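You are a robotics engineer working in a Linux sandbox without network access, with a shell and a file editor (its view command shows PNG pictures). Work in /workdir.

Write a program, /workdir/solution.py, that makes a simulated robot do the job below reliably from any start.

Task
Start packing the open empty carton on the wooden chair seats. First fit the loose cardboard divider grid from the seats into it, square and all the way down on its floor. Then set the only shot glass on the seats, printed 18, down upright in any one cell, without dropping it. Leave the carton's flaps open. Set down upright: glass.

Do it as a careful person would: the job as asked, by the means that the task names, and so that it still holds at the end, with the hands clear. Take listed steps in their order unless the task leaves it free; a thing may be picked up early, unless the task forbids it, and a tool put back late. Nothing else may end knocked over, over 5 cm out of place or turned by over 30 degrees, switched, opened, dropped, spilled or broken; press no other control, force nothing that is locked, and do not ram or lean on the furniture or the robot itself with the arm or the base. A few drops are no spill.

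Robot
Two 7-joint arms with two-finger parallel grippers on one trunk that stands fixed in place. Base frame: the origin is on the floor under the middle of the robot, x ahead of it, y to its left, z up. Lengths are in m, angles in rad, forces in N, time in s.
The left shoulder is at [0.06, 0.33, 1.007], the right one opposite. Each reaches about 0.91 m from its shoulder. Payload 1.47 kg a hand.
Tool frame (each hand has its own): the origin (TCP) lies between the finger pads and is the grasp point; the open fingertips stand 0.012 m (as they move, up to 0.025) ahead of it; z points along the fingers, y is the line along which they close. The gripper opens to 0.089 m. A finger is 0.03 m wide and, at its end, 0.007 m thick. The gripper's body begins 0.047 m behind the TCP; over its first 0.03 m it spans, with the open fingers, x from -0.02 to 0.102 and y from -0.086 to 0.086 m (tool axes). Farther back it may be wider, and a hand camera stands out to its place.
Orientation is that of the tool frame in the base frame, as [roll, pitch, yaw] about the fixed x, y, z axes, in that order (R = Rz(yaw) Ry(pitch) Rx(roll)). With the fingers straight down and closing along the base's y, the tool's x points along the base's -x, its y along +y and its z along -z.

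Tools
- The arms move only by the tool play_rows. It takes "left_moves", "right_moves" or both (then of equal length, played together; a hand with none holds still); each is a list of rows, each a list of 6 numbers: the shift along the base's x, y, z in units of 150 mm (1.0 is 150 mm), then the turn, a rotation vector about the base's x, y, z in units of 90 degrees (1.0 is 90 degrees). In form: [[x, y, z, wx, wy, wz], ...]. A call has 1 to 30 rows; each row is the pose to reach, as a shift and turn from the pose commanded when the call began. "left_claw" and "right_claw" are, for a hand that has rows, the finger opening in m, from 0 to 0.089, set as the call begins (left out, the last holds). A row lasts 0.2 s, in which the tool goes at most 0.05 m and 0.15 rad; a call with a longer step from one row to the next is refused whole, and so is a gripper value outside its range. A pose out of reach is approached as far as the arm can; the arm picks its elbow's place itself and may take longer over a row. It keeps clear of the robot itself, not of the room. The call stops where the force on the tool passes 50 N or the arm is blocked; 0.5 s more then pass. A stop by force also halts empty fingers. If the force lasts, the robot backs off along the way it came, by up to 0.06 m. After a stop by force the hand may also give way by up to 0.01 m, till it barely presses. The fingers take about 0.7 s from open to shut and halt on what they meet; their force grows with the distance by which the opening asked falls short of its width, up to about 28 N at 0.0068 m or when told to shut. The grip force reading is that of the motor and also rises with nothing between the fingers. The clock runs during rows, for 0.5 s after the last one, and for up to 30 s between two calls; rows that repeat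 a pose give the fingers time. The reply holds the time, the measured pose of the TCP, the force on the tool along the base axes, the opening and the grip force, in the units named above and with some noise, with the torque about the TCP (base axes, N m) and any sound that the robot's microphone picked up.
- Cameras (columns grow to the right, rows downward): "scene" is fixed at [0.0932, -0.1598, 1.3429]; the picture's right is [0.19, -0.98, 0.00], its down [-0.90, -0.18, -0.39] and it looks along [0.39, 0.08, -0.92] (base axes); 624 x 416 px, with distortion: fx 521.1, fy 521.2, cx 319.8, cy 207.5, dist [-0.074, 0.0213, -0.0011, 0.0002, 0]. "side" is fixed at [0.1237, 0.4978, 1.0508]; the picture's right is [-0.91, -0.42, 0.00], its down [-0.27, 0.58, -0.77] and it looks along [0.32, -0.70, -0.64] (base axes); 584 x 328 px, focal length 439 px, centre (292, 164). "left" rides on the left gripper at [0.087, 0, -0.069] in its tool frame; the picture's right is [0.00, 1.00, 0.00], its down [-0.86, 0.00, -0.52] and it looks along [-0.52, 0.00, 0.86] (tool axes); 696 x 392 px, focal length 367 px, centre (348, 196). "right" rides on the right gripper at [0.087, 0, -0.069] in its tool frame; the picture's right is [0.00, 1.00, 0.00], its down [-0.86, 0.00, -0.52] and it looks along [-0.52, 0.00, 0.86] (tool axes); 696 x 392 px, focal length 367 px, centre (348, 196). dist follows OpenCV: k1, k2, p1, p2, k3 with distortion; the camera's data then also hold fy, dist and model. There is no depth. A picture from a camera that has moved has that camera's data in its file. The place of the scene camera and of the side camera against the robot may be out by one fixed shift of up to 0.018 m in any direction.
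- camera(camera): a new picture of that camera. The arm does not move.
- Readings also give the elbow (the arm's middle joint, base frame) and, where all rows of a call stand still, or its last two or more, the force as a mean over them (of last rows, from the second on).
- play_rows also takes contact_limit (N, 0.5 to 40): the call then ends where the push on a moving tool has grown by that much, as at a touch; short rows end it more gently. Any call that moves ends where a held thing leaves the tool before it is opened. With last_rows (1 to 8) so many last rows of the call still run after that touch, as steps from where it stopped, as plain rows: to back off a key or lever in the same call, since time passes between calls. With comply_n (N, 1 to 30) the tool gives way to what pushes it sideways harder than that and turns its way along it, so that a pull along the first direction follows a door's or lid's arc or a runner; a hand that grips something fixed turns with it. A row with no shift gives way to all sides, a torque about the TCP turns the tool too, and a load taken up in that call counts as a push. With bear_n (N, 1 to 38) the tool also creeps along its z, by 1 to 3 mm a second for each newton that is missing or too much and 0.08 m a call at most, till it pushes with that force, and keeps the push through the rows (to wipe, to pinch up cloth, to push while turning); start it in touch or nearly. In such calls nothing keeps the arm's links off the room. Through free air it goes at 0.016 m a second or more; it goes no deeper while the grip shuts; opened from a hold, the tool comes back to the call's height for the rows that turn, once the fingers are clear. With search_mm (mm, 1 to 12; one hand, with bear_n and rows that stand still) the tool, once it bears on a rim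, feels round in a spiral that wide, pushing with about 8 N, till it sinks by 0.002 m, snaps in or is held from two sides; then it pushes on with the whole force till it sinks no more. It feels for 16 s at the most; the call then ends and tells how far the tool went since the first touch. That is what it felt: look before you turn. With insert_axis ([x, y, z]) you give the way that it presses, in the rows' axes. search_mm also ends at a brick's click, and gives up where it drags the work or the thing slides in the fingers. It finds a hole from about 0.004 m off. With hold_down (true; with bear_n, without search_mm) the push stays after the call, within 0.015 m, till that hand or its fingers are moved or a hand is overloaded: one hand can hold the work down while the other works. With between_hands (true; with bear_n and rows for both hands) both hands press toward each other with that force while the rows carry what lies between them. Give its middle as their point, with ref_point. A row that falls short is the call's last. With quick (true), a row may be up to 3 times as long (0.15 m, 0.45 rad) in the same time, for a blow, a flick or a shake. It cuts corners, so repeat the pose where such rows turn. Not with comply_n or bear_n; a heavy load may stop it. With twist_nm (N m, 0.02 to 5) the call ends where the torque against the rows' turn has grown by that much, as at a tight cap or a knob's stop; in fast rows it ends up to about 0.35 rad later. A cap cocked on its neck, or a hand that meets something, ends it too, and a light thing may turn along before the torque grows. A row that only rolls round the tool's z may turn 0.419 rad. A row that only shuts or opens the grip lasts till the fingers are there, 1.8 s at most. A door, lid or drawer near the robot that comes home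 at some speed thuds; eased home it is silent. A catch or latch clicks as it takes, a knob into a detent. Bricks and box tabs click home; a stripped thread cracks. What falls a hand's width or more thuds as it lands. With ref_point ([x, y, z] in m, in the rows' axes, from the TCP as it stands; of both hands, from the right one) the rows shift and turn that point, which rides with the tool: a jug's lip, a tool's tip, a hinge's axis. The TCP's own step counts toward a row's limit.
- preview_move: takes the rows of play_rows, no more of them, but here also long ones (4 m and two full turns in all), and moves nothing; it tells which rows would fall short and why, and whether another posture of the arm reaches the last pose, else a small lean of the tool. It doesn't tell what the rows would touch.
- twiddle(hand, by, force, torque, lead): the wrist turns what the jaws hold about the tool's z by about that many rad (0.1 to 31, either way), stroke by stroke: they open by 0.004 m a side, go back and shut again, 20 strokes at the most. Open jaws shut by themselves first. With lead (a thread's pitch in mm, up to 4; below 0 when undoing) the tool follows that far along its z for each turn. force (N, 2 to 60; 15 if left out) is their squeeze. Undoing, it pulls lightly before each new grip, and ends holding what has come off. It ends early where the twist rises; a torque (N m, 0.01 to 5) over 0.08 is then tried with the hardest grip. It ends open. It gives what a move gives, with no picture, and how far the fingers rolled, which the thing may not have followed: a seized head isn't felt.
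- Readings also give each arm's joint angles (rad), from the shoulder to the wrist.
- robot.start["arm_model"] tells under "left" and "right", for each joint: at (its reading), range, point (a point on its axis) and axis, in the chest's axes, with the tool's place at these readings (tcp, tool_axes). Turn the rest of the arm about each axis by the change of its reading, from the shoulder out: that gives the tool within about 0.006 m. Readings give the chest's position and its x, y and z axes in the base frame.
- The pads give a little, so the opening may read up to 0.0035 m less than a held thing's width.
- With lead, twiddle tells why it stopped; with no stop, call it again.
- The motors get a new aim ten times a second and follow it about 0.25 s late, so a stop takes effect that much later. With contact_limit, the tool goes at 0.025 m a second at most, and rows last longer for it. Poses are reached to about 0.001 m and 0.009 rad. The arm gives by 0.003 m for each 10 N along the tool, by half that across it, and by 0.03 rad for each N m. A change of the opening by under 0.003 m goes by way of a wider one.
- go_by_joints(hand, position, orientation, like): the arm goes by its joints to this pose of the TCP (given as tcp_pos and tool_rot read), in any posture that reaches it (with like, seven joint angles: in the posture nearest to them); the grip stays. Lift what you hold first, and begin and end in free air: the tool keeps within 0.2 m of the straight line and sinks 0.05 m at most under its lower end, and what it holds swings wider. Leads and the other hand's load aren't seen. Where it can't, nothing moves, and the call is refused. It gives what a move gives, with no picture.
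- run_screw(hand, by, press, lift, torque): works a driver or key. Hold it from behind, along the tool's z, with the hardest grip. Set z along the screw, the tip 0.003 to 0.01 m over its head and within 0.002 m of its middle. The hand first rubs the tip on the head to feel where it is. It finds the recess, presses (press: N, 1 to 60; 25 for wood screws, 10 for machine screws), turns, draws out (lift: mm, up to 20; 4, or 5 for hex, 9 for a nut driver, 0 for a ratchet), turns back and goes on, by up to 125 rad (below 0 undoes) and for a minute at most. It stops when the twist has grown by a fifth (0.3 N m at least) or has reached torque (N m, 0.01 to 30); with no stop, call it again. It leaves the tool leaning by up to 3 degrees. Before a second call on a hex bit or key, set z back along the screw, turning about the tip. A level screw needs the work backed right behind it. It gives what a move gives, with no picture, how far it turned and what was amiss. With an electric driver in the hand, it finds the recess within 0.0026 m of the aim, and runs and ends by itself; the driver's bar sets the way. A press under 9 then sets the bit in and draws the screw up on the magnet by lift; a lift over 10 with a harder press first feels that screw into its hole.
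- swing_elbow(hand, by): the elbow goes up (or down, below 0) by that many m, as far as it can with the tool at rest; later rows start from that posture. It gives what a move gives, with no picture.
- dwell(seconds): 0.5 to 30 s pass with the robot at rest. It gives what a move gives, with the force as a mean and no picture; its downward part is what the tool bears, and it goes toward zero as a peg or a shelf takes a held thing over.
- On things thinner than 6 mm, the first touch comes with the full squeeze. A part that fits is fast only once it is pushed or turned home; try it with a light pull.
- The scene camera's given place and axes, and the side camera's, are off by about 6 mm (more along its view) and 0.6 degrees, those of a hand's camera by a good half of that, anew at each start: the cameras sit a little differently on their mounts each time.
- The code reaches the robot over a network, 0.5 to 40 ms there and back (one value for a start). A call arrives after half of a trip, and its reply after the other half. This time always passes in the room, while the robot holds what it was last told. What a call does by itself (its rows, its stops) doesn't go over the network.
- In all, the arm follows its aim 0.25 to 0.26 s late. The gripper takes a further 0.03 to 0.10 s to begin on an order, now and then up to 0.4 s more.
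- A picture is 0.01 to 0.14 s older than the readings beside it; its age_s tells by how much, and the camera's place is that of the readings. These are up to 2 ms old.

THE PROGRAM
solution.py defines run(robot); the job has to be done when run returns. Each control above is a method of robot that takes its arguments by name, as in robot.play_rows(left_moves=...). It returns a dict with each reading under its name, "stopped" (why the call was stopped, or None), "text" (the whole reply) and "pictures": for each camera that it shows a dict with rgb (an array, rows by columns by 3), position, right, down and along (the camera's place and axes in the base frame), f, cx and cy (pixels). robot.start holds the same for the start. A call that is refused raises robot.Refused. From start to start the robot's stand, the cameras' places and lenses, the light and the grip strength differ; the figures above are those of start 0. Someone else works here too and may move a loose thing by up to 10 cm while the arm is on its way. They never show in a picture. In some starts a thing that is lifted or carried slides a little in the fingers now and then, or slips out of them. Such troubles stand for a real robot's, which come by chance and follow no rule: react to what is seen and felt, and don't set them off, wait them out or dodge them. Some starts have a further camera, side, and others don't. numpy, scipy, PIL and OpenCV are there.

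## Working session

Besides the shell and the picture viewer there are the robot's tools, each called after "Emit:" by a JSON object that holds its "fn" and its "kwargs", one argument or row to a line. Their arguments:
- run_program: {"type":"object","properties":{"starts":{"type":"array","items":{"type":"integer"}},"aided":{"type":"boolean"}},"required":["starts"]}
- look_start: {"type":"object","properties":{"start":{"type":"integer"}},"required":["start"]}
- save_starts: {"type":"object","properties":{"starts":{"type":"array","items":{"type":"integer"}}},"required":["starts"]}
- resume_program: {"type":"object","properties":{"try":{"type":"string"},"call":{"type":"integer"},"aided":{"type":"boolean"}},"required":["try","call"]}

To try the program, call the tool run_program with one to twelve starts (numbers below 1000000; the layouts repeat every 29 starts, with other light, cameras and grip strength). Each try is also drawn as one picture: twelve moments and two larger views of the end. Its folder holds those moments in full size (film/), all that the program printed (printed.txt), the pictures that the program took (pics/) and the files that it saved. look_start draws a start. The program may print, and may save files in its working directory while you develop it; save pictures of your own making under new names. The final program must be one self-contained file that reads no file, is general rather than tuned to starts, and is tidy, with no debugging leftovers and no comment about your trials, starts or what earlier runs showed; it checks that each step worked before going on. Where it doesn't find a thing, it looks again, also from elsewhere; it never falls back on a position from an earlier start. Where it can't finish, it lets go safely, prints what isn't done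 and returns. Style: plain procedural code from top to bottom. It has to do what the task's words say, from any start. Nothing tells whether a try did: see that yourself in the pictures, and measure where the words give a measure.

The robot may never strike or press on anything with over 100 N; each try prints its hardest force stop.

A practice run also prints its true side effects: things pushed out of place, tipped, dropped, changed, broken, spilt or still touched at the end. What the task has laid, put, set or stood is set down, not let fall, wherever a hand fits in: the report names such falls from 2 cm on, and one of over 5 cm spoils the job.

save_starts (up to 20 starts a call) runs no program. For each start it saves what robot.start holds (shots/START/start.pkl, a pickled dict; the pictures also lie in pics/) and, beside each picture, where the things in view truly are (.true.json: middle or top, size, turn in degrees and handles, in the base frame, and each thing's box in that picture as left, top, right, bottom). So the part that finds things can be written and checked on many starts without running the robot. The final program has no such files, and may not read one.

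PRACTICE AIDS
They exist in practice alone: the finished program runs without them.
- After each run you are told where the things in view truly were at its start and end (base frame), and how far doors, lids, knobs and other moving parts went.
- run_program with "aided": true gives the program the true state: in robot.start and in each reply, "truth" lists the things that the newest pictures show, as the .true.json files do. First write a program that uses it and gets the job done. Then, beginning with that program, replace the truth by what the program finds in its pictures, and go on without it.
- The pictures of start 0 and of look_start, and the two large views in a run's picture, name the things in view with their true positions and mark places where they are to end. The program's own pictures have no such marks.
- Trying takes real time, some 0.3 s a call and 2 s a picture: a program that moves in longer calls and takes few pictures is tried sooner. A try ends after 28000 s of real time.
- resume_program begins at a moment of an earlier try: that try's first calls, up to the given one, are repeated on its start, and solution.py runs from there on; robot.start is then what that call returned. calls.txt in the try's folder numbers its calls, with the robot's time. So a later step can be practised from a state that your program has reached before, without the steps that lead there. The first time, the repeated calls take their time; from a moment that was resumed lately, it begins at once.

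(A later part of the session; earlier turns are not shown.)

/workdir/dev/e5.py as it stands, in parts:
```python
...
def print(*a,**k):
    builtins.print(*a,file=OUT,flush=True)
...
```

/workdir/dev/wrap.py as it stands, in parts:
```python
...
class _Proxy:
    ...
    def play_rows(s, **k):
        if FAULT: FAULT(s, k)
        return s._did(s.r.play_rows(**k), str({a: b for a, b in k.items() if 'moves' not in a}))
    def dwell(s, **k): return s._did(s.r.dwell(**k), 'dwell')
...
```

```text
truly, at the start (base frame, m): divider middle [0.45, -0.19, 0.41], turned 180.0 degrees; carton A top [0.45, 0.07, 0.385], turned 180.0 degrees; glass middle [0.37, -0.37, 0.413], turned 180.0 degrees; ring light head middle [0.552, -0.385, 0.813], turned to 0.0 degrees (shut -55.0, open 8.0); carton a far dust flap middle [0.568, 0.07, 0.468], turned to 112.0 degrees (shut 0.0, open 125.0); left wooden chair middle [0.578, 0.134, 0.495], turned 178.0 degrees; carton a wide flap middle [0.45, -0.061, 0.469], turned to 160.4 degrees (shut 0.0, open 170.0); carton a narrow flap middle [0.45, 0.184, 0.463], turned to 160.0 degrees (shut 0.0, open 170.0); carton middle [0.45, 0.07, 0.416], turned 180.0 degrees; smallest bag pack middle [0.633, 0.275, 0.438]; ring light middle [0.578, -0.358, 0.556], turned 180.0 degrees; short bag pack middle [0.62, 0.27, 0.422], turned -94.0 degrees; carton a near dust flap middle [0.332, 0.07, 0.468], turned to 112.0 degrees (shut 0.0, open 125.0); medium bag pack middle [0.61, 0.267, 0.406], turned -88.0 degrees; ring light power button middle [0.534, -0.372, 0.406], slid to -0.0 (shut 0.0, open 0.002); small flat carton middle [0.442, -0.671, 0.719], turned 179.0 degrees
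truly, at the end (base frame, m): divider middle [0.453, 0.073, 0.413], turned 180.0 degrees; carton A top [0.454, 0.074, 0.385], turned 180.0 degrees; glass middle [0.425, 0.074, 0.416], turned 180.0 degrees; ring light head middle [0.552, -0.385, 0.813], turned to 0.1 degrees (shut -55.0, open 8.0); carton a wide flap middle [0.454, -0.057, 0.469], turned to 160.5 degrees (shut 0.0, open 170.0); glass middle [0.545, 0.6, 0.781], turned -85.0 degrees; carton a near dust flap middle [0.336, 0.074, 0.468], turned to 112.0 degrees (shut 0.0, open 125.0); ring light middle [0.578, -0.358, 0.556], turned 180.0 degrees; right wooden chair middle [0.56, -0.289, 0.495], turned 178.0 degrees; ring light power button middle [0.534, -0.372, 0.406], slid to -0.0 (shut 0.0, open 0.002); glass middle [0.615, 0.6, 0.781], turned -73.0 degrees; carton middle [0.454, 0.074, 0.416], turned 180.0 degrees; carton a narrow flap middle [0.455, 0.188, 0.463], turned to 160.0 degrees (shut 0.0, open 170.0); carton a far dust flap middle [0.573, 0.073, 0.468], turned to 112.0 degrees (shut 0.0, open 125.0)
truly, parts that move: ring light head turns from -55 (shut) to 8 (open) degrees: 0 at the start, 0 to 0.1 on the way, 0.1 at the end; carton a far dust flap turns from 0 (shut) to 125 (open) degrees: 112 at the start, 112 to 112 on the way, 112 at the end; carton a wide flap turns from 0 (shut) to 170 (open) degrees: 160.4 at the start, 160.4 to 160.5 on the way, 160.5 at the end; carton a narrow flap turns from 0 (shut) to 170 (open) degrees: 160 at the start, 160 to 160 on the way, 160 at the end; carton a near dust flap turns from 0 (shut) to 125 (open) degrees: 112 at the start, 112 to 112 on the way, 112 at the end; ring light power button slides from 0 (shut) to 2 (open) mm: -0 at the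 start, -0 to -0 on the way, -0 at the end; second cabinet door turns from 0 (shut) to 92 (open) degrees: 89.8 at the start, 89.8 to 89.8 on the way, 89.8 at the end; bottom cabinet door turns from 0 (shut) to 92 (open) degrees: -0 at the start, -0 to -0 on the way, -0 at the end
Done: the divider is on the carton's floor, the glass stands in a cell and the flaps are open.

start 5105: the program ran to its end; ended at 188 s after 96 calls; force stops 0; side effects: none; picture: runs/027_start5105/film.png
truly, at the start (base frame, m): divider middle [0.5, -0.24, 0.41], turned 180.0 degrees; carton A top [0.5, 0.02, 0.385], turned 180.0 degrees; glass middle [0.42, -0.42, 0.413], turned 180.0 degrees; carton a far dust flap middle [0.618, 0.02, 0.468], turned to 112.0 degrees (shut 0.0, open 125.0); carton a wide flap middle [0.5, -0.111, 0.469], turned to 160.4 degrees (shut 0.0, open 170.0); carton a narrow flap middle [0.5, 0.134, 0.463], turned to 160.0 degrees (shut 0.0, open 170.0); left wooden chair middle [0.628, 0.084, 0.495], turned 178.0 degrees; carton a near dust flap middle [0.382, 0.02, 0.468], turned to 112.0 degrees (shut 0.0, open 125.0); ring light head middle [0.602, -0.435, 0.813], turned to 0.0 degrees (shut -55.0, open 8.0); carton middle [0.5, 0.02, 0.416], turned 180.0 degrees; ring light power button middle [0.584, -0.422, 0.406], slid to -0.0 (shut 0.0, open 0.002); ring light middle [0.628, -0.409, 0.556], turned 180.0 degrees; right wooden chair middle [0.61, -0.339, 0.495], turned 178.0 degrees; smallest bag pack middle [0.683, 0.225, 0.438]; short bag pack middle [0.67, 0.22, 0.422], turned -94.0 degrees; medium bag pack middle [0.66, 0.217, 0.406], turned -88.0 degrees
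truly, at the end (base frame, m): divider middle [0.504, 0.024, 0.413], turned -180.0 degrees; carton A top [0.505, 0.024, 0.385], turned -180.0 degrees; glass middle [0.477, 0.023, 0.416], turned 180.0 degrees; carton a wide flap middle [0.506, -0.106, 0.469], turned to 160.5 degrees (shut 0.0, open 170.0); carton a near dust flap middle [0.387, 0.023, 0.468], turned to 112.0 degrees (shut 0.0, open 125.0); glass middle [0.595, 0.55, 0.781], turned -85.0 degrees; ring light head middle [0.602, -0.435, 0.813], turned to 0.1 degrees (shut -55.0, open 8.0); carton middle [0.505, 0.024, 0.416], turned -180.0 degrees; right wooden chair middle [0.61, -0.339, 0.495], turned 178.0 degrees; ring light power button middle [0.584, -0.422, 0.406], slid to -0.0 (shut 0.0, open 0.002); ring light middle [0.628, -0.409, 0.556], turned 180.0 degrees; carton a far dust flap middle [0.623, 0.025, 0.468], turned to 112.0 degrees (shut 0.0, open 125.0)
truly, parts that move: carton a far dust flap turns from 0 (shut) to 125 (open) degrees: 112 at the start, 112 to 112 on the way, 112 at the end; carton a wide flap turns from 0 (shut) to 170 (open) degrees: 160.4 at the start, 160.4 to 160.5 on the way, 160.5 at the end; carton a narrow flap turns from 0 (shut) to 170 (open) degrees: 160 at the start, 160 to 160 on the way, 160 at the end; carton a near dust flap turns from 0 (shut) to 125 (open) degrees: 112 at the start, 112 to 112 on the way, 112 at the end; ring light head turns from -55 (shut) to 8 (open) degrees: 0 at the start, 0 to 0.1 on the way, 0.1 at the end; ring light power button slides from 0 (shut) to 2 (open) mm: -0 at the start, -0 to -0 on the way, -0 at the end; second cabinet door turns from 0 (shut) to 92 (open) degrees: 89.8 at the start, 89.8 to 89.8 on the way,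 89.8 at the end; bottom cabinet door turns from 0 (shut) to 92 (open) degrees: -0 at the start, -0 to -0 on the way, -0 at the end
Done: the divider is on the carton's floor, the glass stands in a cell and the flaps are open.

start 5106: the program ran to its end; ended at 225 s after 114 calls; force stops 0; side effects: none; picture: runs/027_start5106/film.png
truly, at the start (base frame, m): divider middle [0.5, -0.19, 0.41], turned -180.0 degrees; carton A top [0.5, 0.07, 0.385], turned -180.0 degrees; glass middle [0.42, -0.37, 0.413], turned -180.0 degrees; carton a narrow flap middle [0.5, 0.184, 0.463], turned to 160.0 degrees (shut 0.0, open 170.0); carton a far dust flap middle [0.618, 0.07, 0.468], turned to 112.0 degrees (shut 0.0, open 125.0); carton a near dust flap middle [0.382, 0.07, 0.468], turned to 112.0 degrees (shut 0.0, open 125.0); carton middle [0.5, 0.07, 0.416], turned -180.0 degrees; carton a wide flap middle [0.5, -0.061, 0.469], turned to 160.4 degrees (shut 0.0, open 170.0); left wooden chair middle [0.628, 0.134, 0.495], turned 178.0 degrees; ring light head middle [0.602, -0.385, 0.813], turned to 0.0 degrees (shut -55.0, open 8.0); ring light power button middle [0.584, -0.372, 0.406], slid to -0.0 (shut 0.0, open 0.002); ring light middle [0.628, -0.358, 0.556], turned 180.0 degrees; smallest bag pack middle [0.683, 0.275, 0.438]; short bag pack middle [0.67, 0.27, 0.422], turned -94.0 degrees; medium bag pack middle [0.66, 0.267, 0.406], turned -88.0 degrees; right wooden chair middle [0.61, -0.289, 0.495], turned 178.0 degrees
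truly, at the end (base frame, m): divider middle [0.504, 0.076, 0.413], turned 180.0 degrees; carton A top [0.505, 0.076, 0.385], turned -180.0 degrees; glass middle [0.477, 0.076, 0.416], turned -178.0 degrees; ring light head middle [0.602, -0.385, 0.813], turned to 0.1 degrees (shut -55.0, open 8.0); carton a wide flap middle [0.505, -0.054, 0.469], turned to 160.5 degrees (shut 0.0, open 170.0); carton a near dust flap middle [0.387, 0.076, 0.468], turned to 112.0 degrees (shut 0.0, open 125.0); glass middle [0.595, 0.6, 0.781], turned -85.0 degrees; ring light middle [0.628, -0.358, 0.556], turned 180.0 degrees; ring light power button middle [0.584, -0.372, 0.406], slid to -0.0 (shut 0.0, open 0.002); right wooden chair middle [0.61, -0.289, 0.495], turned 178.0 degrees; carton a narrow flap middle [0.505, 0.191, 0.463], turned to 160.0 degrees (shut 0.0, open 170.0)
truly, parts that move: carton a narrow flap turns from 0 (shut) to 170 (open) degrees: 160 at the start, 160 to 160 on the way, 160 at the end; carton a far dust flap turns from 0 (shut) to 125 (open) degrees: 112 at the start, 112 to 112 on the way, 112 at the end; carton a near dust flap turns from 0 (shut) to 125 (open) degrees: 112 at the start, 112 to 112 on the way, 112 at the end; carton a wide flap turns from 0 (shut) to 170 (open) degrees: 160.4 at the start, 160.4 to 160.5 on the way, 160.5 at the end; ring light head turns from -55 (shut) to 8 (open) degrees: 0 at the start, 0 to 0.1 on the way, 0.1 at the end; ring light power button slides from 0 (shut) to 2 (open) mm: -0 at the start, -0 to -0 on the way, -0 at the end; second cabinet door turns from 0 (shut) to 92 (open) degrees: 89.8 at the start, 89.8 to 89.8 on the way, 89.8 at the end; bottom cabinet door turns from 0 (shut) to 92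 (open) degrees: -0 at the start, -0 to -0 on the way, -0 at the end
Trouble: the glass is no longer where it was.
Done: the divider is on the carton's floor, the glass stands in a cell and the flaps are open.

start 5107: the program ran to its end; ended at 233 s after 122 calls; force stops 0; side effects: none; picture: runs/027_start5107/film.png
truly, at the start (base frame, m): divider middle [0.45, -0.19, 0.41], turned 180.0 degrees; carton A top [0.45, 0.07, 0.385], turned 180.0 degrees; glass middle [0.37, -0.37, 0.413], turned 180.0 degrees; carton a far dust flap middle [0.568, 0.07, 0.468], turned to 112.0 degrees (shut 0.0, open 125.0); carton a wide flap middle [0.45, -0.061, 0.469], turned to 160.4 degrees (shut 0.0, open 170.0); carton a narrow flap middle [0.45, 0.184, 0.463], turned to 160.0 degrees (shut 0.0, open 170.0); carton a near dust flap middle [0.332, 0.07, 0.468], turned to 112.0 degrees (shut 0.0, open 125.0); carton middle [0.45, 0.07, 0.416], turned 180.0 degrees; left wooden chair middle [0.578, 0.134, 0.495], turned 178.0 degrees; smallest bag pack middle [0.633, 0.275, 0.438]; short bag pack middle [0.62, 0.27, 0.422], turned -94.0 degrees; medium bag pack middle [0.61, 0.267, 0.406], turned -88.0 degrees; long bag pack middle [0.606, 0.265, 0.39], turned -92.0 degrees; ring light middle [0.578, -0.358, 0.556], turned 180.0 degrees; right wooden chair middle [0.56, -0.289, 0.495], turned 178.0 degrees; ring light power button middle [0.534, -0.372, 0.406], slid to -0.0 (shut 0.0, open 0.002)
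truly, at the end (base frame, m): divider middle [0.453, 0.075, 0.413], turned 180.0 degrees; carton A top [0.454, 0.075, 0.385], turned -180.0 degrees; glass middle [0.425, 0.075, 0.416], turned -179.0 degrees; carton a wide flap middle [0.454, -0.056, 0.469], turned to 160.5 degrees (shut 0.0, open 170.0); glass middle [0.545, 0.6, 0.781], turned -85.0 degrees; carton a near dust flap middle [0.335, 0.075, 0.468], turned to 112.0 degrees (shut 0.0, open 125.0); ring light middle [0.578, -0.358, 0.556], turned 180.0 degrees; right wooden chair middle [0.56, -0.289, 0.495], turned 178.0 degrees; ring light power button middle [0.534, -0.372, 0.406], slid to -0.0 (shut 0.0, open 0.002); glass middle [0.615, 0.6, 0.781], turned -73.0 degrees; carton middle [0.454, 0.075, 0.416], turned -180.0 degrees; carton a narrow flap middle [0.454, 0.189, 0.463], turned to 160.0 degrees (shut 0.0, open 170.0); carton a far dust flap middle [0.572, 0.075, 0.468], turned to 112.0 degrees (shut 0.0, open 125.0)
truly, parts that move: carton a far dust flap turns from 0 (shut) to 125 (open) degrees: 112 at the start, 112 to 112 on the way, 112 at the end; carton a wide flap turns from 0 (shut) to 170 (open) degrees: 160.4 at the start, 160.4 to 160.5 on the way, 160.5 at the end; carton a narrow flap turns from 0 (shut) to 170 (open) degrees: 160 at the start, 160 to 160 on the way, 160 at the end; carton a near dust flap turns from 0 (shut) to 125 (open) degrees: 112 at the start, 112 to 112 on the way, 112 at the end; ring light power button slides from 0 (shut) to 2 (open) mm: -0 at the start, -0 to -0 on the way, -0 at the end; second cabinet door turns from 0 (shut) to 92 (open) degrees: 89.8 at the start, 89.8 to 89.8 on the way, 89.8 at the end; bottom cabinet door turns from 0 (shut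) to 92 (open) degrees: -0 at the start, -0 to -0 on the way, -0 at the end
Trouble: the divider is no longer where it was.
Done: the divider is on the carton's floor, the glass stands in a cell and the flaps are open.

start 5108: the program ran to its end; ended at 196 s after 96 calls; force stops 0; side effects: none; picture: runs/027_start5108/film.png
truly, at the start (base frame, m): divider middle [0.5, -0.24, 0.41], turned 180.0 degrees; carton A top [0.5, 0.02, 0.385], turned 180.0 degrees; glass middle [0.42, -0.42, 0.413], turned 180.0 degrees; ring light head middle [0.602, -0.435, 0.813], turned to 0.0 degrees (shut -55.0, open 8.0); carton a far dust flap middle [0.618, 0.02, 0.468], turned to 112.0 degrees (shut 0.0, open 125.0); carton a wide flap middle [0.5, -0.111, 0.469], turned to 160.4 degrees (shut 0.0, open 170.0); carton a narrow flap middle [0.5, 0.134, 0.463], turned to 160.0 degrees (shut 0.0, open 170.0); carton a near dust flap middle [0.382, 0.02, 0.468], turned to 112.0 degrees (shut 0.0, open 125.0); carton middle [0.5, 0.02, 0.416], turned 180.0 degrees; left wooden chair middle [0.628, 0.084, 0.495], turned 178.0 degrees; ring light middle [0.628, -0.409, 0.556], turned 180.0 degrees; ring light power button middle [0.584, -0.422, 0.406], slid to -0.0 (shut 0.0, open 0.002); right wooden chair middle [0.61, -0.339, 0.495], turned 178.0 degrees; small flat carton middle [0.492, -0.721, 0.719], turned 179.0 degrees; small flat carton middle [0.491, -0.722, 0.71], turned 178.0 degrees; small flat carton middle [0.494, -0.721, 0.739], turned 179.0 degrees
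truly, at the end (base frame, m): divider middle [0.504, 0.024, 0.413], turned 180.0 degrees; carton A top [0.504, 0.025, 0.385], turned -180.0 degrees; glass middle [0.476, 0.024, 0.416], turned -180.0 degrees; carton a wide flap middle [0.504, -0.105, 0.469], turned to 160.5 degrees (shut 0.0, open 170.0); carton a near dust flap middle [0.386, 0.025, 0.468], turned to 112.0 degrees (shut 0.0, open 125.0); glass middle [0.595, 0.55, 0.781], turned -85.0 degrees; ring light head middle [0.602, -0.435, 0.813], turned to 0.0 degrees (shut -55.0, open 8.0); carton middle [0.504, 0.025, 0.416], turned -180.0 degrees; right wooden chair middle [0.61, -0.339, 0.495], turned 178.0 degrees; ring light power button middle [0.584, -0.422, 0.406], slid to -0.0 (shut 0.0, open 0.002); ring light middle [0.628, -0.409, 0.556], turned 180.0 degrees; carton a far dust flap middle [0.623, 0.025, 0.468], turned to 112.0 degrees (shut 0.0, open 125.0)
truly, parts that move: ring light head turns from -55 (shut) to 8 (open) degrees: 0 at the start, 0 to 0 on the way, 0 at the end; carton a far dust flap turns from 0 (shut) to 125 (open) degrees: 112 at the start, 112 to 112 on the way, 112 at the end; carton a wide flap turns from 0 (shut) to 170 (open) degrees: 160.4 at the start, 160.4 to 160.5 on the way, 160.5 at the end; carton a narrow flap turns from 0 (shut) to 170 (open) degrees: 160 at the start, 160 to 160 on the way, 160 at the end; carton a near dust flap turns from 0 (shut) to 125 (open) degrees: 112 at the start, 112 to 112 on the way, 112 at the end; ring light power button slides from 0 (shut) to 2 (open) mm: -0 at the start, -0 to -0 on the way, -0 at the end; second cabinet door turns from 0 (shut) to 92 (open) degrees: 89.8 at the start, 89.8 to 89.8 on the way, 89.8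 at the end; bottom cabinet door turns from 0 (shut) to 92 (open) degrees: -0 at the start, -0 to -0 on the way, -0 at the end
Done: the divider is on the carton's floor, the glass stands in a cell and the flaps are open.

start 5109: the program ran to its end; ended at 194 s after 96 calls; force stops 0; side effects: none; picture: runs/027_start5109/film.png
truly, at the start (base frame, m): divider middle [0.5, -0.19, 0.41], turned 180.0 degrees; carton A top [0.5, 0.07, 0.385], turned 180.0 degrees; glass middle [0.42, -0.37, 0.413], turned 180.0 degrees; carton a narrow flap middle [0.5, 0.184, 0.463], turned to 160.0 degrees (shut 0.0, open 170.0); carton a near dust flap middle [0.382, 0.07, 0.468], turned to 112.0 degrees (shut 0.0, open 125.0); carton a far dust flap middle [0.618, 0.07, 0.468], turned to 112.0 degrees (shut 0.0, open 125.0); carton a wide flap middle [0.5, -0.061, 0.469], turned to 160.4 degrees (shut 0.0, open 170.0); ring light head middle [0.602, -0.385, 0.813], turned to 0.0 degrees (shut -55.0, open 8.0); carton middle [0.5, 0.07, 0.416], turned 180.0 degrees; ring light middle [0.628, -0.359, 0.556], turned 180.0 degrees; ring light power button middle [0.584, -0.372, 0.406], slid to -0.0 (shut 0.0, open 0.002); right wooden chair middle [0.61, -0.289, 0.495], turned 178.0 degrees; left wooden chair middle [0.628, 0.134, 0.495], turned 178.0 degrees; smallest bag pack middle [0.683, 0.275, 0.438]; short bag pack middle [0.67, 0.27, 0.422], turned -94.0 degrees; medium bag pack middle [0.66, 0.267, 0.406], turned -88.0 degrees
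truly, at the end (base frame, m): divider middle [0.504, 0.076, 0.413], turned 180.0 degrees; carton A top [0.505, 0.076, 0.385], turned 180.0 degrees; glass middle [0.476, 0.076, 0.416], turned -180.0 degrees; carton a wide flap middle [0.504, -0.055, 0.469], turned to 160.5 degrees (shut 0.0, open 170.0); ring light head middle [0.602, -0.385, 0.813], turned to 0.0 degrees (shut -55.0, open 8.0); carton a near dust flap middle [0.386, 0.076, 0.468], turned to 112.0 degrees (shut 0.0, open 125.0); glass middle [0.595, 0.6, 0.781], turned -85.0 degrees; ring light middle [0.628, -0.359, 0.556], turned 180.0 degrees; ring light power button middle [0.584, -0.372, 0.406], slid to -0.0 (shut 0.0, open 0.002); right wooden chair middle [0.61, -0.289, 0.495], turned 178.0 degrees; carton a narrow flap middle [0.505, 0.19, 0.463], turned to 160.0 degrees (shut 0.0, open 170.0); carton middle [0.505, 0.076, 0.416], turned 180.0 degrees
truly, parts that move: carton a narrow flap turns from 0 (shut) to 170 (open) degrees: 160 at the start, 160 to 160 on the way, 160 at the end; carton a near dust flap turns from 0 (shut) to 125 (open) degrees: 112 at the start, 112 to 112 on the way, 112 at the end; carton a far dust flap turns from 0 (shut) to 125 (open) degrees: 112 at the start, 112 to 112 on the way, 112 at the end; carton a wide flap turns from 0 (shut) to 170 (open) degrees: 160.4 at the start, 160.4 to 160.5 on the way, 160.5 at the end; ring light head turns from -55 (shut) to 8 (open) degrees: 0 at the start, 0 to 0 on the way, 0 at the end; ring light power button slides from 0 (shut) to 2 (open) mm: -0 at the start, -0 to -0 on the way, -0 at the end; second cabinet door turns from 0 (shut) to 92 (open) degrees: 89.8 at the start, 89.8 to 89.8 on the way, 89.8 at the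 end; bottom cabinet door turns from 0 (shut) to 92 (open) degrees: -0 at the start, -0 to -0 on the way, -0 at the end
Done: the divider is on the carton's floor, the glass stands in a cell and the flaps are open.

start 5110: the program ran to its end; ended at 226 s after 114 calls; force stops 0; side effects: none; picture: runs/027_start5110/film.png
truly, at the start (base frame, m): divider middle [0.45, -0.19, 0.41], turned 180.0 degrees; carton A top [0.45, 0.07, 0.385], turned 180.0 degrees; glass middle [0.37, -0.37, 0.413], turned 180.0 degrees; carton a wide flap middle [0.45, -0.061, 0.469], turned to 160.4 degrees (shut 0.0, open 170.0); carton a far dust flap middle [0.568, 0.07, 0.468], turned to 112.0 degrees (shut 0.0, open 125.0); carton a near dust flap middle [0.332, 0.07, 0.468], turned to 112.0 degrees (shut 0.0, open 125.0); ring light head middle [0.552, -0.385, 0.813], turned to 0.0 degrees (shut -55.0, open 8.0); carton a narrow flap middle [0.45, 0.184, 0.463], turned to 160.0 degrees (shut 0.0, open 170.0); carton middle [0.45, 0.07, 0.416], turned 180.0 degrees; left wooden chair middle [0.578, 0.134, 0.495], turned 178.0 degrees; ring light middle [0.578, -0.358, 0.556], turned 180.0 degrees; ring light power button middle [0.534, -0.372, 0.406], slid to -0.0 (shut 0.0, open 0.002); right wooden chair middle [0.56, -0.289, 0.495], turned 178.0 degrees; smallest bag pack middle [0.633, 0.275, 0.438]; small flat carton middle [0.441, -0.672, 0.71], turned 178.0 degrees; small flat carton middle [0.442, -0.671, 0.719], turned 179.0 degrees
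truly, at the end (base frame, m): divider middle [0.454, 0.074, 0.413], turned 180.0 degrees; carton A top [0.455, 0.074, 0.385], turned 180.0 degrees; glass middle [0.427, 0.074, 0.416], turned 180.0 degrees; ring light head middle [0.552, -0.385, 0.813], turned to 0.1 degrees (shut -55.0, open 8.0); carton a wide flap middle [0.454, -0.057, 0.469], turned to 160.5 degrees (shut 0.0, open 170.0); glass middle [0.545, 0.6, 0.781], turned -85.0 degrees; carton a near dust flap middle [0.336, 0.075, 0.468], turned to 112.0 degrees (shut 0.0, open 125.0); ring light middle [0.578, -0.358, 0.556], turned 180.0 degrees; right wooden chair middle [0.56, -0.289, 0.495], turned 178.0 degrees; ring light power button middle [0.534, -0.372, 0.406], slid to -0.0 (shut 0.0, open 0.002); glass middle [0.615, 0.6, 0.781], turned -73.0 degrees; carton middle [0.455, 0.074, 0.416], turned 180.0 degrees; carton a narrow flap middle [0.455, 0.188, 0.463], turned to 160.1 degrees (shut 0.0, open 170.0); carton a far dust flap middle [0.573, 0.073, 0.468], turned to 112.0 degrees (shut 0.0, open 125.0)
truly, parts that move: carton a wide flap turns from 0 (shut) to 170 (open) degrees: 160.4 at the start, 160.4 to 160.5 on the way, 160.5 at the end; carton a far dust flap turns from 0 (shut) to 125 (open) degrees: 112 at the start, 112 to 112 on the way, 112 at the end; carton a near dust flap turns from 0 (shut) to 125 (open) degrees: 112 at the start, 112 to 112 on the way, 112 at the end; ring light head turns from -55 (shut) to 8 (open) degrees: 0 at the start, 0 to 0.1 on the way, 0.1 at the end; carton a narrow flap turns from 0 (shut) to 170 (open) degrees: 160 at the start, 160 to 160.1 on the way, 160.1 at the end; ring light power button slides from 0 (shut) to 2 (open) mm: -0 at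 the start, -0 to -0 on the way, -0 at the end; second cabinet door turns from 0 (shut) to 92 (open) degrees: 89.8 at the start, 89.8 to 89.8 on the way, 89.8 at the end; bottom cabinet door turns from 0 (shut) to 92 (open) degrees: -0 at the start, -0 to -0 on the way, -0 at the end
Trouble: the divider is no longer where it was.
Done: the divider is on the carton's floor, the glass stands in a cell and the flaps are open.

start 5111: the program ran to its end; ended at 229 s after 114 calls; force stops 0; side effects: none; picture: runs/027_start5111/film.png
truly, at the start (base frame, m): divider middle [0.5, -0.24, 0.41], turned -180.0 degrees; carton A top [0.5, 0.02, 0.385], turned -180.0 degrees; glass middle [0.42, -0.42, 0.413], turned -180.0 degrees; ring light head middle [0.602, -0.435, 0.813], turned to 0.0 degrees (shut -55.0, open 8.0); carton a far dust flap middle [0.618, 0.02, 0.468], turned to 112.0 degrees (shut 0.0, open 125.0); carton a narrow flap middle [0.5, 0.134, 0.463], turned to 160.0 degrees (shut 0.0, open 170.0); carton a wide flap middle [0.5, -0.111, 0.469], turned to 160.4 degrees (shut 0.0, open 170.0); carton a near dust flap middle [0.382, 0.02, 0.468], turned to 112.0 degrees (shut 0.0, open 125.0); carton middle [0.5, 0.02, 0.416], turned -180.0 degrees; left wooden chair middle [0.628, 0.084, 0.495], turned 178.0 degrees; ring light middle [0.628, -0.408, 0.556], turned 180.0 degrees; small flat carton middle [0.493, -0.721, 0.719], turned 179.0 degrees; small flat carton middle [0.492, -0.721, 0.71], turned 178.0 degrees; small flat carton middle [0.494, -0.721, 0.739], turned 179.0 degrees; small flat carton middle [0.493, -0.723, 0.715], turned 179.0 degrees; small flat carton middle [0.494, -0.722, 0.734], turned 178.0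 degrees
truly, at the end (base frame, m): divider middle [0.503, 0.023, 0.413], turned 180.0 degrees; carton A top [0.503, 0.024, 0.385], turned 180.0 degrees; glass middle [0.475, 0.023, 0.416], turned -178.0 degrees; carton a wide flap middle [0.503, -0.107, 0.469], turned to 160.5 degrees (shut 0.0, open 170.0); carton a near dust flap middle [0.385, 0.024, 0.468], turned to 112.0 degrees (shut 0.0, open 125.0); glass middle [0.595, 0.55, 0.781], turned -85.0 degrees; ring light head middle [0.602, -0.435, 0.813], turned to 0.0 degrees (shut -55.0, open 8.0); carton middle [0.503, 0.024, 0.416], turned 180.0 degrees; right wooden chair middle [0.61, -0.339, 0.495], turned 178.0 degrees; ring light power button middle [0.584, -0.422, 0.406], slid to -0.0 (shut 0.0, open 0.002); ring light middle [0.628, -0.408, 0.556], turned 180.0 degrees; carton a far dust flap middle [0.622, 0.024, 0.468], turned to 112.0 degrees (shut 0.0, open 125.0)
truly, parts that move: ring light head turns from -55 (shut) to 8 (open) degrees: 0 at the start, 0 to 0 on the way, 0 at the end; carton a far dust flap turns from 0 (shut) to 125 (open) degrees: 112 at the start, 112 to 112 on the way, 112 at the end; carton a narrow flap turns from 0 (shut) to 170 (open) degrees: 160 at the start, 160 to 160 on the way, 160 at the end; carton a wide flap turns from 0 (shut) to 170 (open) degrees: 160.4 at the start, 160.4 to 160.5 on the way, 160.5 at the end; carton a near dust flap turns from 0 (shut) to 125 (open) degrees: 112 at the start, 112 to 112 on the way, 112 at the end; ring light power button slides from 0 (shut) to 2 (open) mm: -0 at the start, -0 to -0 on the way, -0 at the end; second cabinet door turns from 0 (shut) to 92 (open) degrees: 89.8 at the start, 89.8 to 89.8 on the way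, 89.8 at the end; bottom cabinet door turns from 0 (shut) to 92 (open) degrees: -0 at the start, -0 to -0 on the way, -0 at the end
Trouble: the glass is no longer where it was.
Done: the divider is on the carton's floor, the glass stands in a cell and the flaps are open.

start 5112: the program ran to its end; ended at 196 s after 96 calls; force stops 0; side effects: none; picture: runs/027_start5112/film.png
truly, at the start (base frame, m): divider middle [0.5, -0.19, 0.41], turned -180.0 degrees; carton A top [0.5, 0.07, 0.385], turned -180.0 degrees; glass middle [0.42, -0.37, 0.413], turned -180.0 degrees; ring light head middle [0.602, -0.385, 0.813], turned to 0.0 degrees (shut -55.0, open 8.0); carton a far dust flap middle [0.618, 0.07, 0.468], turned to 112.0 degrees (shut 0.0, open 125.0); carton a wide flap middle [0.5, -0.061, 0.469], turned to 160.4 degrees (shut 0.0, open 170.0); left wooden chair middle [0.628, 0.134, 0.495], turned 178.0 degrees; carton a narrow flap middle [0.5, 0.184, 0.463], turned to 160.0 degrees (shut 0.0, open 170.0); carton middle [0.5, 0.07, 0.416], turned -180.0 degrees; carton a near dust flap middle [0.382, 0.07, 0.468], turned to 112.0 degrees (shut 0.0, open 125.0); ring light middle [0.628, -0.358, 0.556], turned 180.0 degrees; small flat carton middle [0.494, -0.671, 0.739], turned 179.0 degrees; small flat carton middle [0.493, -0.671, 0.719], turned 179.0 degrees; small flat carton middle [0.492, -0.671, 0.744], turned 179.0 degrees; thick white card pack middle [0.482, -0.671, 0.77], turned 178.0 degrees; small flat carton middle [0.492, -0.671, 0.71], turned 178.0 degrees
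truly, at the end (base frame, m): divider middle [0.504, 0.075, 0.413], turned 180.0 degrees; carton A top [0.503, 0.074, 0.385], turned -180.0 degrees; glass middle [0.476, 0.076, 0.416], turned 180.0 degrees; carton a wide flap middle [0.503, -0.056, 0.469], turned to 160.5 degrees (shut 0.0, open 170.0); ring light head middle [0.602, -0.385, 0.813], turned to 0.1 degrees (shut -55.0, open 8.0); carton a near dust flap middle [0.385, 0.074, 0.468], turned to 112.0 degrees (shut 0.0, open 125.0); glass middle [0.595, 0.6, 0.781], turned -85.0 degrees; ring light middle [0.628, -0.358, 0.556], turned 180.0 degrees; ring light power button middle [0.584, -0.372, 0.406], slid to -0.0 (shut 0.0, open 0.002); right wooden chair middle [0.61, -0.289, 0.495], turned 178.0 degrees; carton a narrow flap middle [0.503, 0.189, 0.463], turned to 160.0 degrees (shut 0.0, open 170.0); carton middle [0.503, 0.074, 0.416], turned -180.0 degrees
truly, parts that move: ring light head turns from -55 (shut) to 8 (open) degrees: 0 at the start, 0 to 0.1 on the way, 0.1 at the end; carton a far dust flap turns from 0 (shut) to 125 (open) degrees: 112 at the start, 112 to 112 on the way, 112 at the end; carton a wide flap turns from 0 (shut) to 170 (open) degrees: 160.4 at the start, 160.4 to 160.5 on the way, 160.5 at the end; carton a narrow flap turns from 0 (shut) to 170 (open) degrees: 160 at the start, 160 to 160 on the way, 160 at the end; carton a near dust flap turns from 0 (shut) to 125 (open) degrees: 112 at the start, 112 to 112 on the way, 112 at the end; ring light power button slides from 0 (shut) to 2 (open) mm: -0 at the start, -0 to -0 on the way, -0 at the end; second cabinet door turns from 0 (shut) to 92 (open) degrees: 89.8 at the start, 89.8 to 89.8 on the way, 89.8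 at the end; bottom cabinet door turns from 0 (shut) to 92 (open) degrees: -0 at the start, -0 to -0 on the way, -0 at the end
Done: the divider is on the carton's floor, the glass stands in a cell and the flaps are open.
```

View /workdir/runs/027_start5103/film.png

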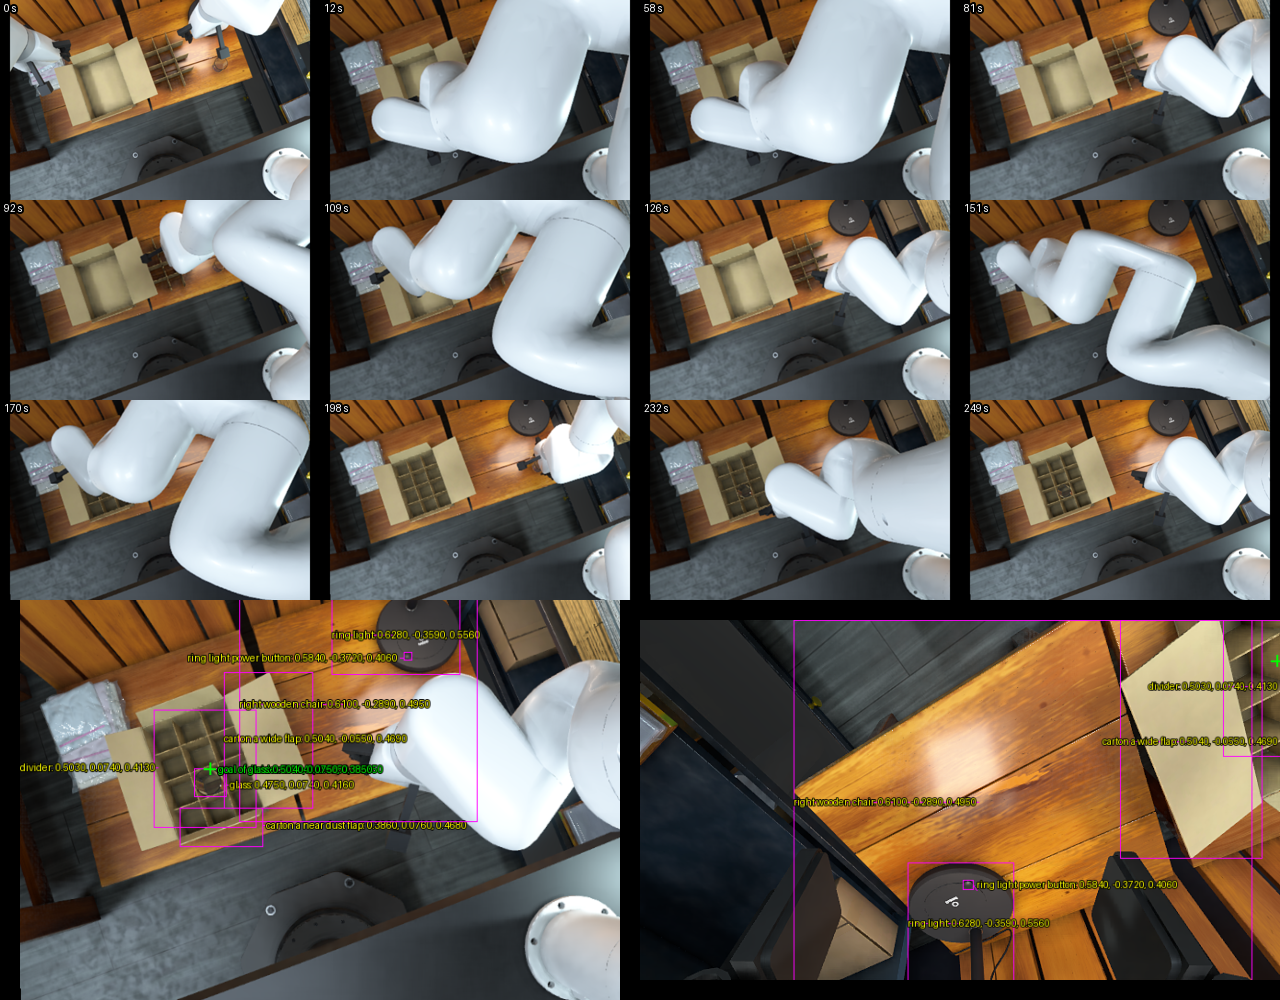

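```bash
cd /workdir; cat runs/027_start5103/calls.txt | tr '\n' ';'; echo; ls runs/027_start5103/pics | grep png | tr '\n' ' '; ls runs/027_start5103/film; cat dev/rp.py; cat mont.py
```

```text
1 2.6 s play_rows;2 4.4 s play_rows;3 6.1 s play_rows;4 7.3 s go_by_joints;5 8.2 s play_rows;6 8.3 s camera;7 10.2 s play_rows;8 10.3 s camera;9 12.0 s play_rows;10 12.1 s camera;11 44.2 s play_rows;12 44.2 s camera;13 47.6 s play_rows;14 47.6 s camera;15 49.7 s play_rows;16 49.8 s camera;17 54.0 s play_rows;18 54.0 s camera;19 57.6 s play_rows;20 57.6 s camera;21 59.4 s play_rows;22 59.4 s camera;23 61.3 s play_rows;24 61.4 s camera;25 75.6 s play_rows;26 75.7 s camera;27 77.8 s play_rows;28 77.8 s camera;29 79.5 s play_rows;30 79.5 s camera;31 80.9 s play_rows;32 80.9 s camera;33 85.0 s play_rows;34 86.0 s go_by_joints;35 86.0 s camera;36 90.8 s play_rows;37 92.2 s play_rows;38 93.1 s play_rows;39 93.1 s camera;40 96.0 s play_rows;41 96.1 s camera;42 97.8 s play_rows;43 98.7 s play_rows;44 99.6 s play_rows;45 101.4 s play_rows;46 103.5 s play_rows;47 104.4 s play_rows;48 105.4 s play_rows;49 106.9 s play_rows;50 109.2 s play_rows;51 109.2 s camera;52 112.8 s play_rows;53 112.8 s camera;54 114.5 s play_rows;55 114.6 s camera;56 116.3 s play_rows;57 116.3 s camera;58 126.3 s play_rows;59 127.1 s go_by_joints;60 127.1 s camera;61 132.0 s play_rows;62 133.3 s play_rows;63 134.3 s play_rows;64 134.3 s camera;65 137.2 s play_rows;66 137.2 s camera;67 138.9 s play_rows;68 140.2 s play_rows;69 142.4 s play_rows;70 144.1 s play_rows;71 144.1 s camera;72 147.2 s play_rows;73 147.2 s camera;74 148.9 s play_rows;75 148.9 s camera;76 151.5 s play_rows;77 153.4 s play_rows;78 155.9 s play_rows;79 160.8 s play_rows;80 160.8 s camera;81 162.8 s play_rows;82 164.9 s play_rows;83 167.6 s play_rows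;84 168.6 s play_rows;85 169.7 s play_rows;86 169.7 s camera;87 173.2 s play_rows;88 173.2 s camera;89 175.0 s play_rows;90 175.0 s camera;91 176.8 s play_rows;92 176.8 s camera;93 187.2 s play_rows;94 188.0 s go_by_joints;95 188.0 s camera;96 192.8 s play_rows;97 194.1 s play_rows;98 195.1 s play_rows;99 195.1 s camera;100 197.5 s play_rows;101 197.5 s camera;102 199.1 s play_rows;103 200.5 s play_rows;104 202.2 s play_rows;105 204.1 s play_rows;106 204.2 s camera;107 208.9 s play_rows;108 208.9 s camera;109 212.2 s play_rows;110 212.2 s camera;111 214.8 s play_rows;112 214.8 s camera;113 218.6 s play_rows;114 218.7 s camera;115 220.5 s play_rows;116 222.2 s play_rows;117 225.2 s play_rows;118 226.1 s play_rows;119 227.1 s play_rows;120 227.1 s camera;121 230.7 s play_rows;122 230.7 s camera;123 232.5 s play_rows;124 232.5 s camera;125 234.2 s play_rows;126 234.3 s camera;127 248.6 s play_rows;128 249.3 s go_by_joints;129 249.3 s camera;
000_left.png 000_right.png 000_scene.png 000_side.png 007_right.png 009_right.png 012_right.png 015_right.png 017_right.png 020_right.png 022_right.png 025_right.png 027_right.png 029_right.png 032_right.png 034_right.png 036_right.png 039_right.png 043_left.png 048_right.png 050_right.png 063_right.png 065_right.png 067_right.png 070_right.png 074_left.png 079_right.png 081_right.png 087_right.png 089_left.png 091_right.png 098_right.png 105_right.png 107_right.png 109_right.png 111_right.png 115_left.png 119_right.png 122_right.png 127_right.png 130_left.png 132_right.png 134_right.png 136_right.png 143_right.png 145_right.png 148_right.png 150_right.png 154_left.png 00_0s.png
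01_12s.png
02_58s.png
03_81s.png
04_92s.png
05_109s.png
06_126s.png
07_151s.png
08_170s.png
09_198s.png
10_232s.png
11_249s.png
"""views from a run's pics folder (no log.pkl needed)"""
import sys; sys.path+=['/workdir','/workdir/dev']
import json, glob, numpy as np, cv2
import sol
from sol import *
CAM=np.eye(4); CAM[:3,:3]=np.array([[0,1,0],[-np.cos(.5411),0,-np.sin(.5411)],[-np.sin(.5411),0,np.cos(.5411)]]).T; CAM[:3,3]=[.087,0,-.069]
class R:
    def __init__(s,pic): s.pic=pic
    def camera(s,camera): return {'pictures':{camera:s.pic}}
def pic_view(path,mount=np.zeros(6),width=0.089):
    d=json.load(open(path[:-4]+'.json')); d['rgb']=cv2.imread(path)[:,:,::-1].copy()
    hand='left' if 'left' in path else 'right'
    P=np.eye(4); P[:3,:3]=np.array([d['right'],d['down'],d['along']]).T; P[:3,3]=d['position']
    st=state_of(P@np.linalg.inv(CAM))
    w={'robot':R(d),'reading':{hand+'_tcp_pos':st[:3],hand+'_tool_rot':st[3:],hand+'_width':width},'mount':{hand:mount}}
    return look(w,hand)
def pics(run,hand='right'): return sorted(p for p in glob.glob(f'/workdir/runs/{run}/pics/*_{hand}.png') if '000_' not in p)
import sys,cv2,numpy as np
def mont(files,out,cols=3,w=624,labels=None):
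    ims=[]
    for i,f in enumerate(files):
        im=cv2.imread(f) if isinstance(f,str) else f
        h=int(im.shape[0]*w/im.shape[1]); im=cv2.resize(im,(w,h),interpolation=cv2.INTER_AREA if w<im.shape[1] else cv2.INTER_CUBIC)
        lab=labels[i] if labels else (f[-32:] if isinstance(f,str) else str(i))
        cv2.putText(im,lab,(4,14),0,0.45,(0,255,255),1)
        ims.append(im)
    H=max(i.shape[0] for i in ims)
    ims=[np.pad(i,((0,H-i.shape[0]),(0,0),(0,0))) for i in ims]
    while len(ims)%cols: ims.append(np.zeros_like(ims[0]))
    cv2.imwrite(out,np.vstack([np.hstack(ims[i:i+cols]) for i in range(0,len(ims),cols)]))
if __name__=='__main__':
    mont(sys.argv[4:],sys.argv[1],int(sys.argv[2]),int(sys.argv[3]))
```

```bash
cd /workdir; R=runs/027_start5103/pics; python3 mont.py v/m5103.png 2 696 $R/043_left.png $R/074_left.png $R/048_right.png $R/050_right.png $R/079_right.png $R/081_right.png; cat build.sh; cat dev/wrap.py
```

```text
#!/bin/bash
# dev build: program + harness (+ optional fault file); "final" = program alone
cd /workdir
if [ "$1" = final ]; then cp dev/sol.py solution.py; else cat dev/sol.py dev/wrap.py $1 > solution.py; fi
python3 -c "import ast;ast.parse(open('solution.py').read())" && wc -l solution.py


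# ======================= dev harness =======================
import pickle as _pk, time as _tm
_run = run
_T = open('trace.txt', 'w'); _PICS = []; _TR = {}; _W = {}
FAULT = None
def _log(*a): print(*a, file=_T, flush=True)
def _f(v, k=1e3, n=1): return np.round(np.array(v, float) * k, n).tolist()
class _Proxy:
    def __init__(s, r): s.r = r; s.start = r.start; s.Refused = r.Refused; s.last = r.start
    def _truth(s, r):
        for x in r.get('truth') or []:
            if x['name'] in ('divider', 'glass', 'carton', 'ring light') and x['centre'][1] < 0.4:
                v = (x['centre'], x['yaw'], x['tilt'])
                if _TR.get(x['name']) != v: _log('    TRUTH', x['name'], v)
                _TR[x['name']] = v
    def camera(s, camera):
        r = s.r.camera(camera=camera); s._truth(r)
        _PICS.append(dict(cam=camera, pic=dict(r['pictures'][camera]), state={k: v for k, v in s.last.items() if k not in ('pictures', 'arm_model')}, truth=dict(_TR),
                          world={k: (dict(v) if isinstance(v, dict) else v) for k, v in _W.get('w', {}).items() if k not in ('robot', 'reading')}, tag=_W.get('tag')))
        _log('  pic', len(_PICS) - 1, camera, _W.get('tag')); return r
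    def _did(s, r, what):
        s.last = r
        _log(f"t={r['time']:.1f}", what, 'at', _f(r['right_tcp_pos']), 'F', r['right_force'], 'M', r['right_moment'], 'w', r['right_width'], 'q', np.round(r['right_joint angles'], 2).tolist(), (r['stopped'] or '')[:150])
        for l in r['text'].split('\n'):
            if 'sound' in l or 'heard' in l: _log('   ', l); print(r['time'], l[:100])
        s._truth(r); return r
    def play_rows(s, **k):
        if FAULT: FAULT(s, k)
        return s._did(s.r.play_rows(**k), str({a: b for a, b in k.items() if 'moves' not in a}))
    def dwell(s, **k): return s._did(s.r.dwell(**k), 'dwell')
    def go_by_joints(s, **k): return s._did(s.r.go_by_joints(**k), 'joints')
def _hook(name, show=None):
    f = globals()[name]
    def g(world, *a, **k):
        _W['w'] = world; old = _W.get('tag'); _W['tag'] = name; t = _tm.process_time()
        try: r = f(world, *a, **k)
        finally: _W['tag'] = old
        _log('>>', name, f'cpu {_tm.process_time()-t:.1f}', show(world, a, r) if show else ''); return r
    globals()[name] = g
def _st(s): return None if s is None else _f(s[:6])
_hook('calibrate', lambda w, a, r: (_st(w['carton']), _f(w['mount']['right'])))
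_hook('survey', lambda w, a, r: {k: _st(w[k]) for k in ('carton', 'lamp', 'divider', 'glass')})
_hook('plan', lambda w, a, r: [_st(state_of(p)) for p in (r[0], r[3])])
_hook('watch_carton', lambda w, a, r: (_f(r), _st(w['carton'])))
_hook('see_hold', lambda w, a, r: ('hold', _st(state_of(np.linalg.inv(fingers_down(0, 0, 0, 0)) .dot(np.eye(4)) @ w['hold'])), 'world', _st(state_of(tool_pose(w) @ w['hold']))))
for _n in ('lower_divider', 'lower_glass', 'press_divider'): _hook(_n, lambda w, a, r: r)
for _n in ('take_hold', 'clear_hand', 'lift_from_carton'): _hook(_n)
_best_fit = best_fit
def best_fit(views, kind, guesses, spread, share=0.75, overview=False):
    s = _best_fit(views, kind, guesses, spread, 0, overview); sup = support(views, kind, s)
    _log('   fit', kind, 'ok' if sup[0] >= share else 'NO', _st(s), np.round(sup, 2).tolist()); return s if sup[0] >= share else None
_check = check
def check(c, m):
    if not c: _log('!!', m)
    _check(c, m)
PRELUDE = None
def run(robot):
    import os; _log(os.getcwd())
    try:
        p = _Proxy(robot)
        if PRELUDE: PRELUDE(p)
        _run(p)
    finally: _pk.dump(_PICS, open('log.pkl', 'wb'))
```

View /workdir/v/m5103.png

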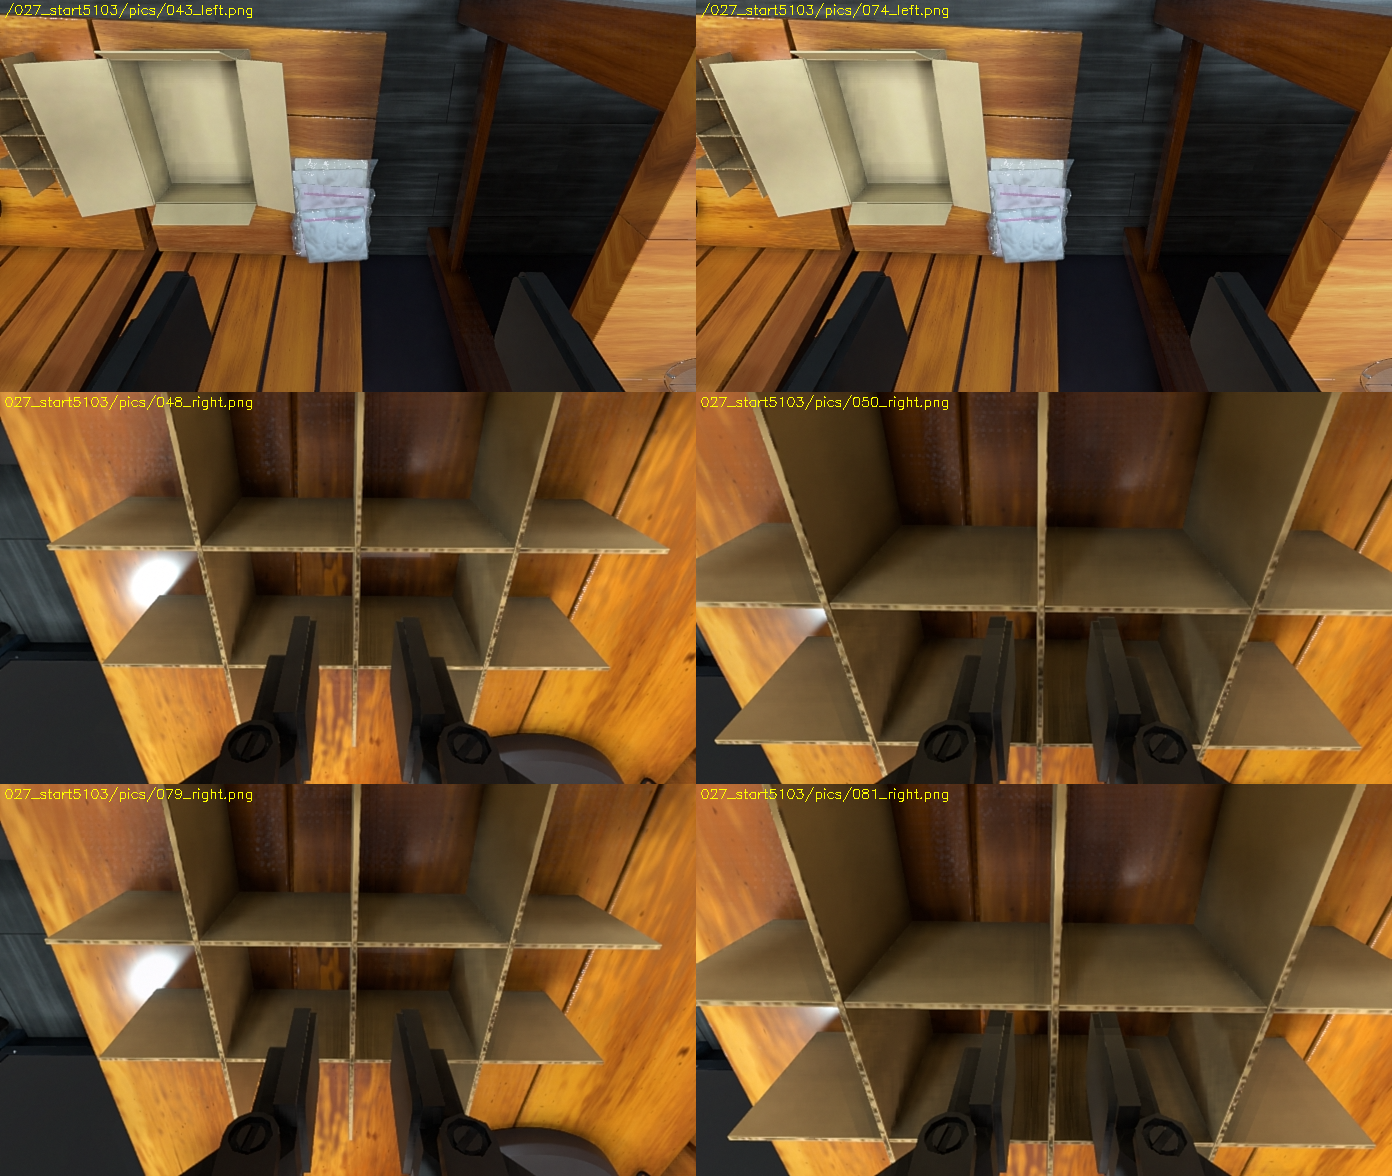

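```bash
cd /workdir; cp solution.py dev/final_026.py; cat > solution.py <<'EOF'
def show(tag, r):
    print(tag, r["time"], r["right_tcp_pos"], "F", r["right_force"], "M", r["right_moment"], "w", r["right_width"], r["stopped"])
def run(robot):
    show("after grip", robot.start)
    show("dwell", robot.dwell(seconds=0.5))
    for k in range(4):
        show("up 2 mm", robot.play_rows(right_moves=[[0, 0, 0.002 / 0.15, 0, 0, 0]] * 4))
EOF
```

```text
(no output)
```

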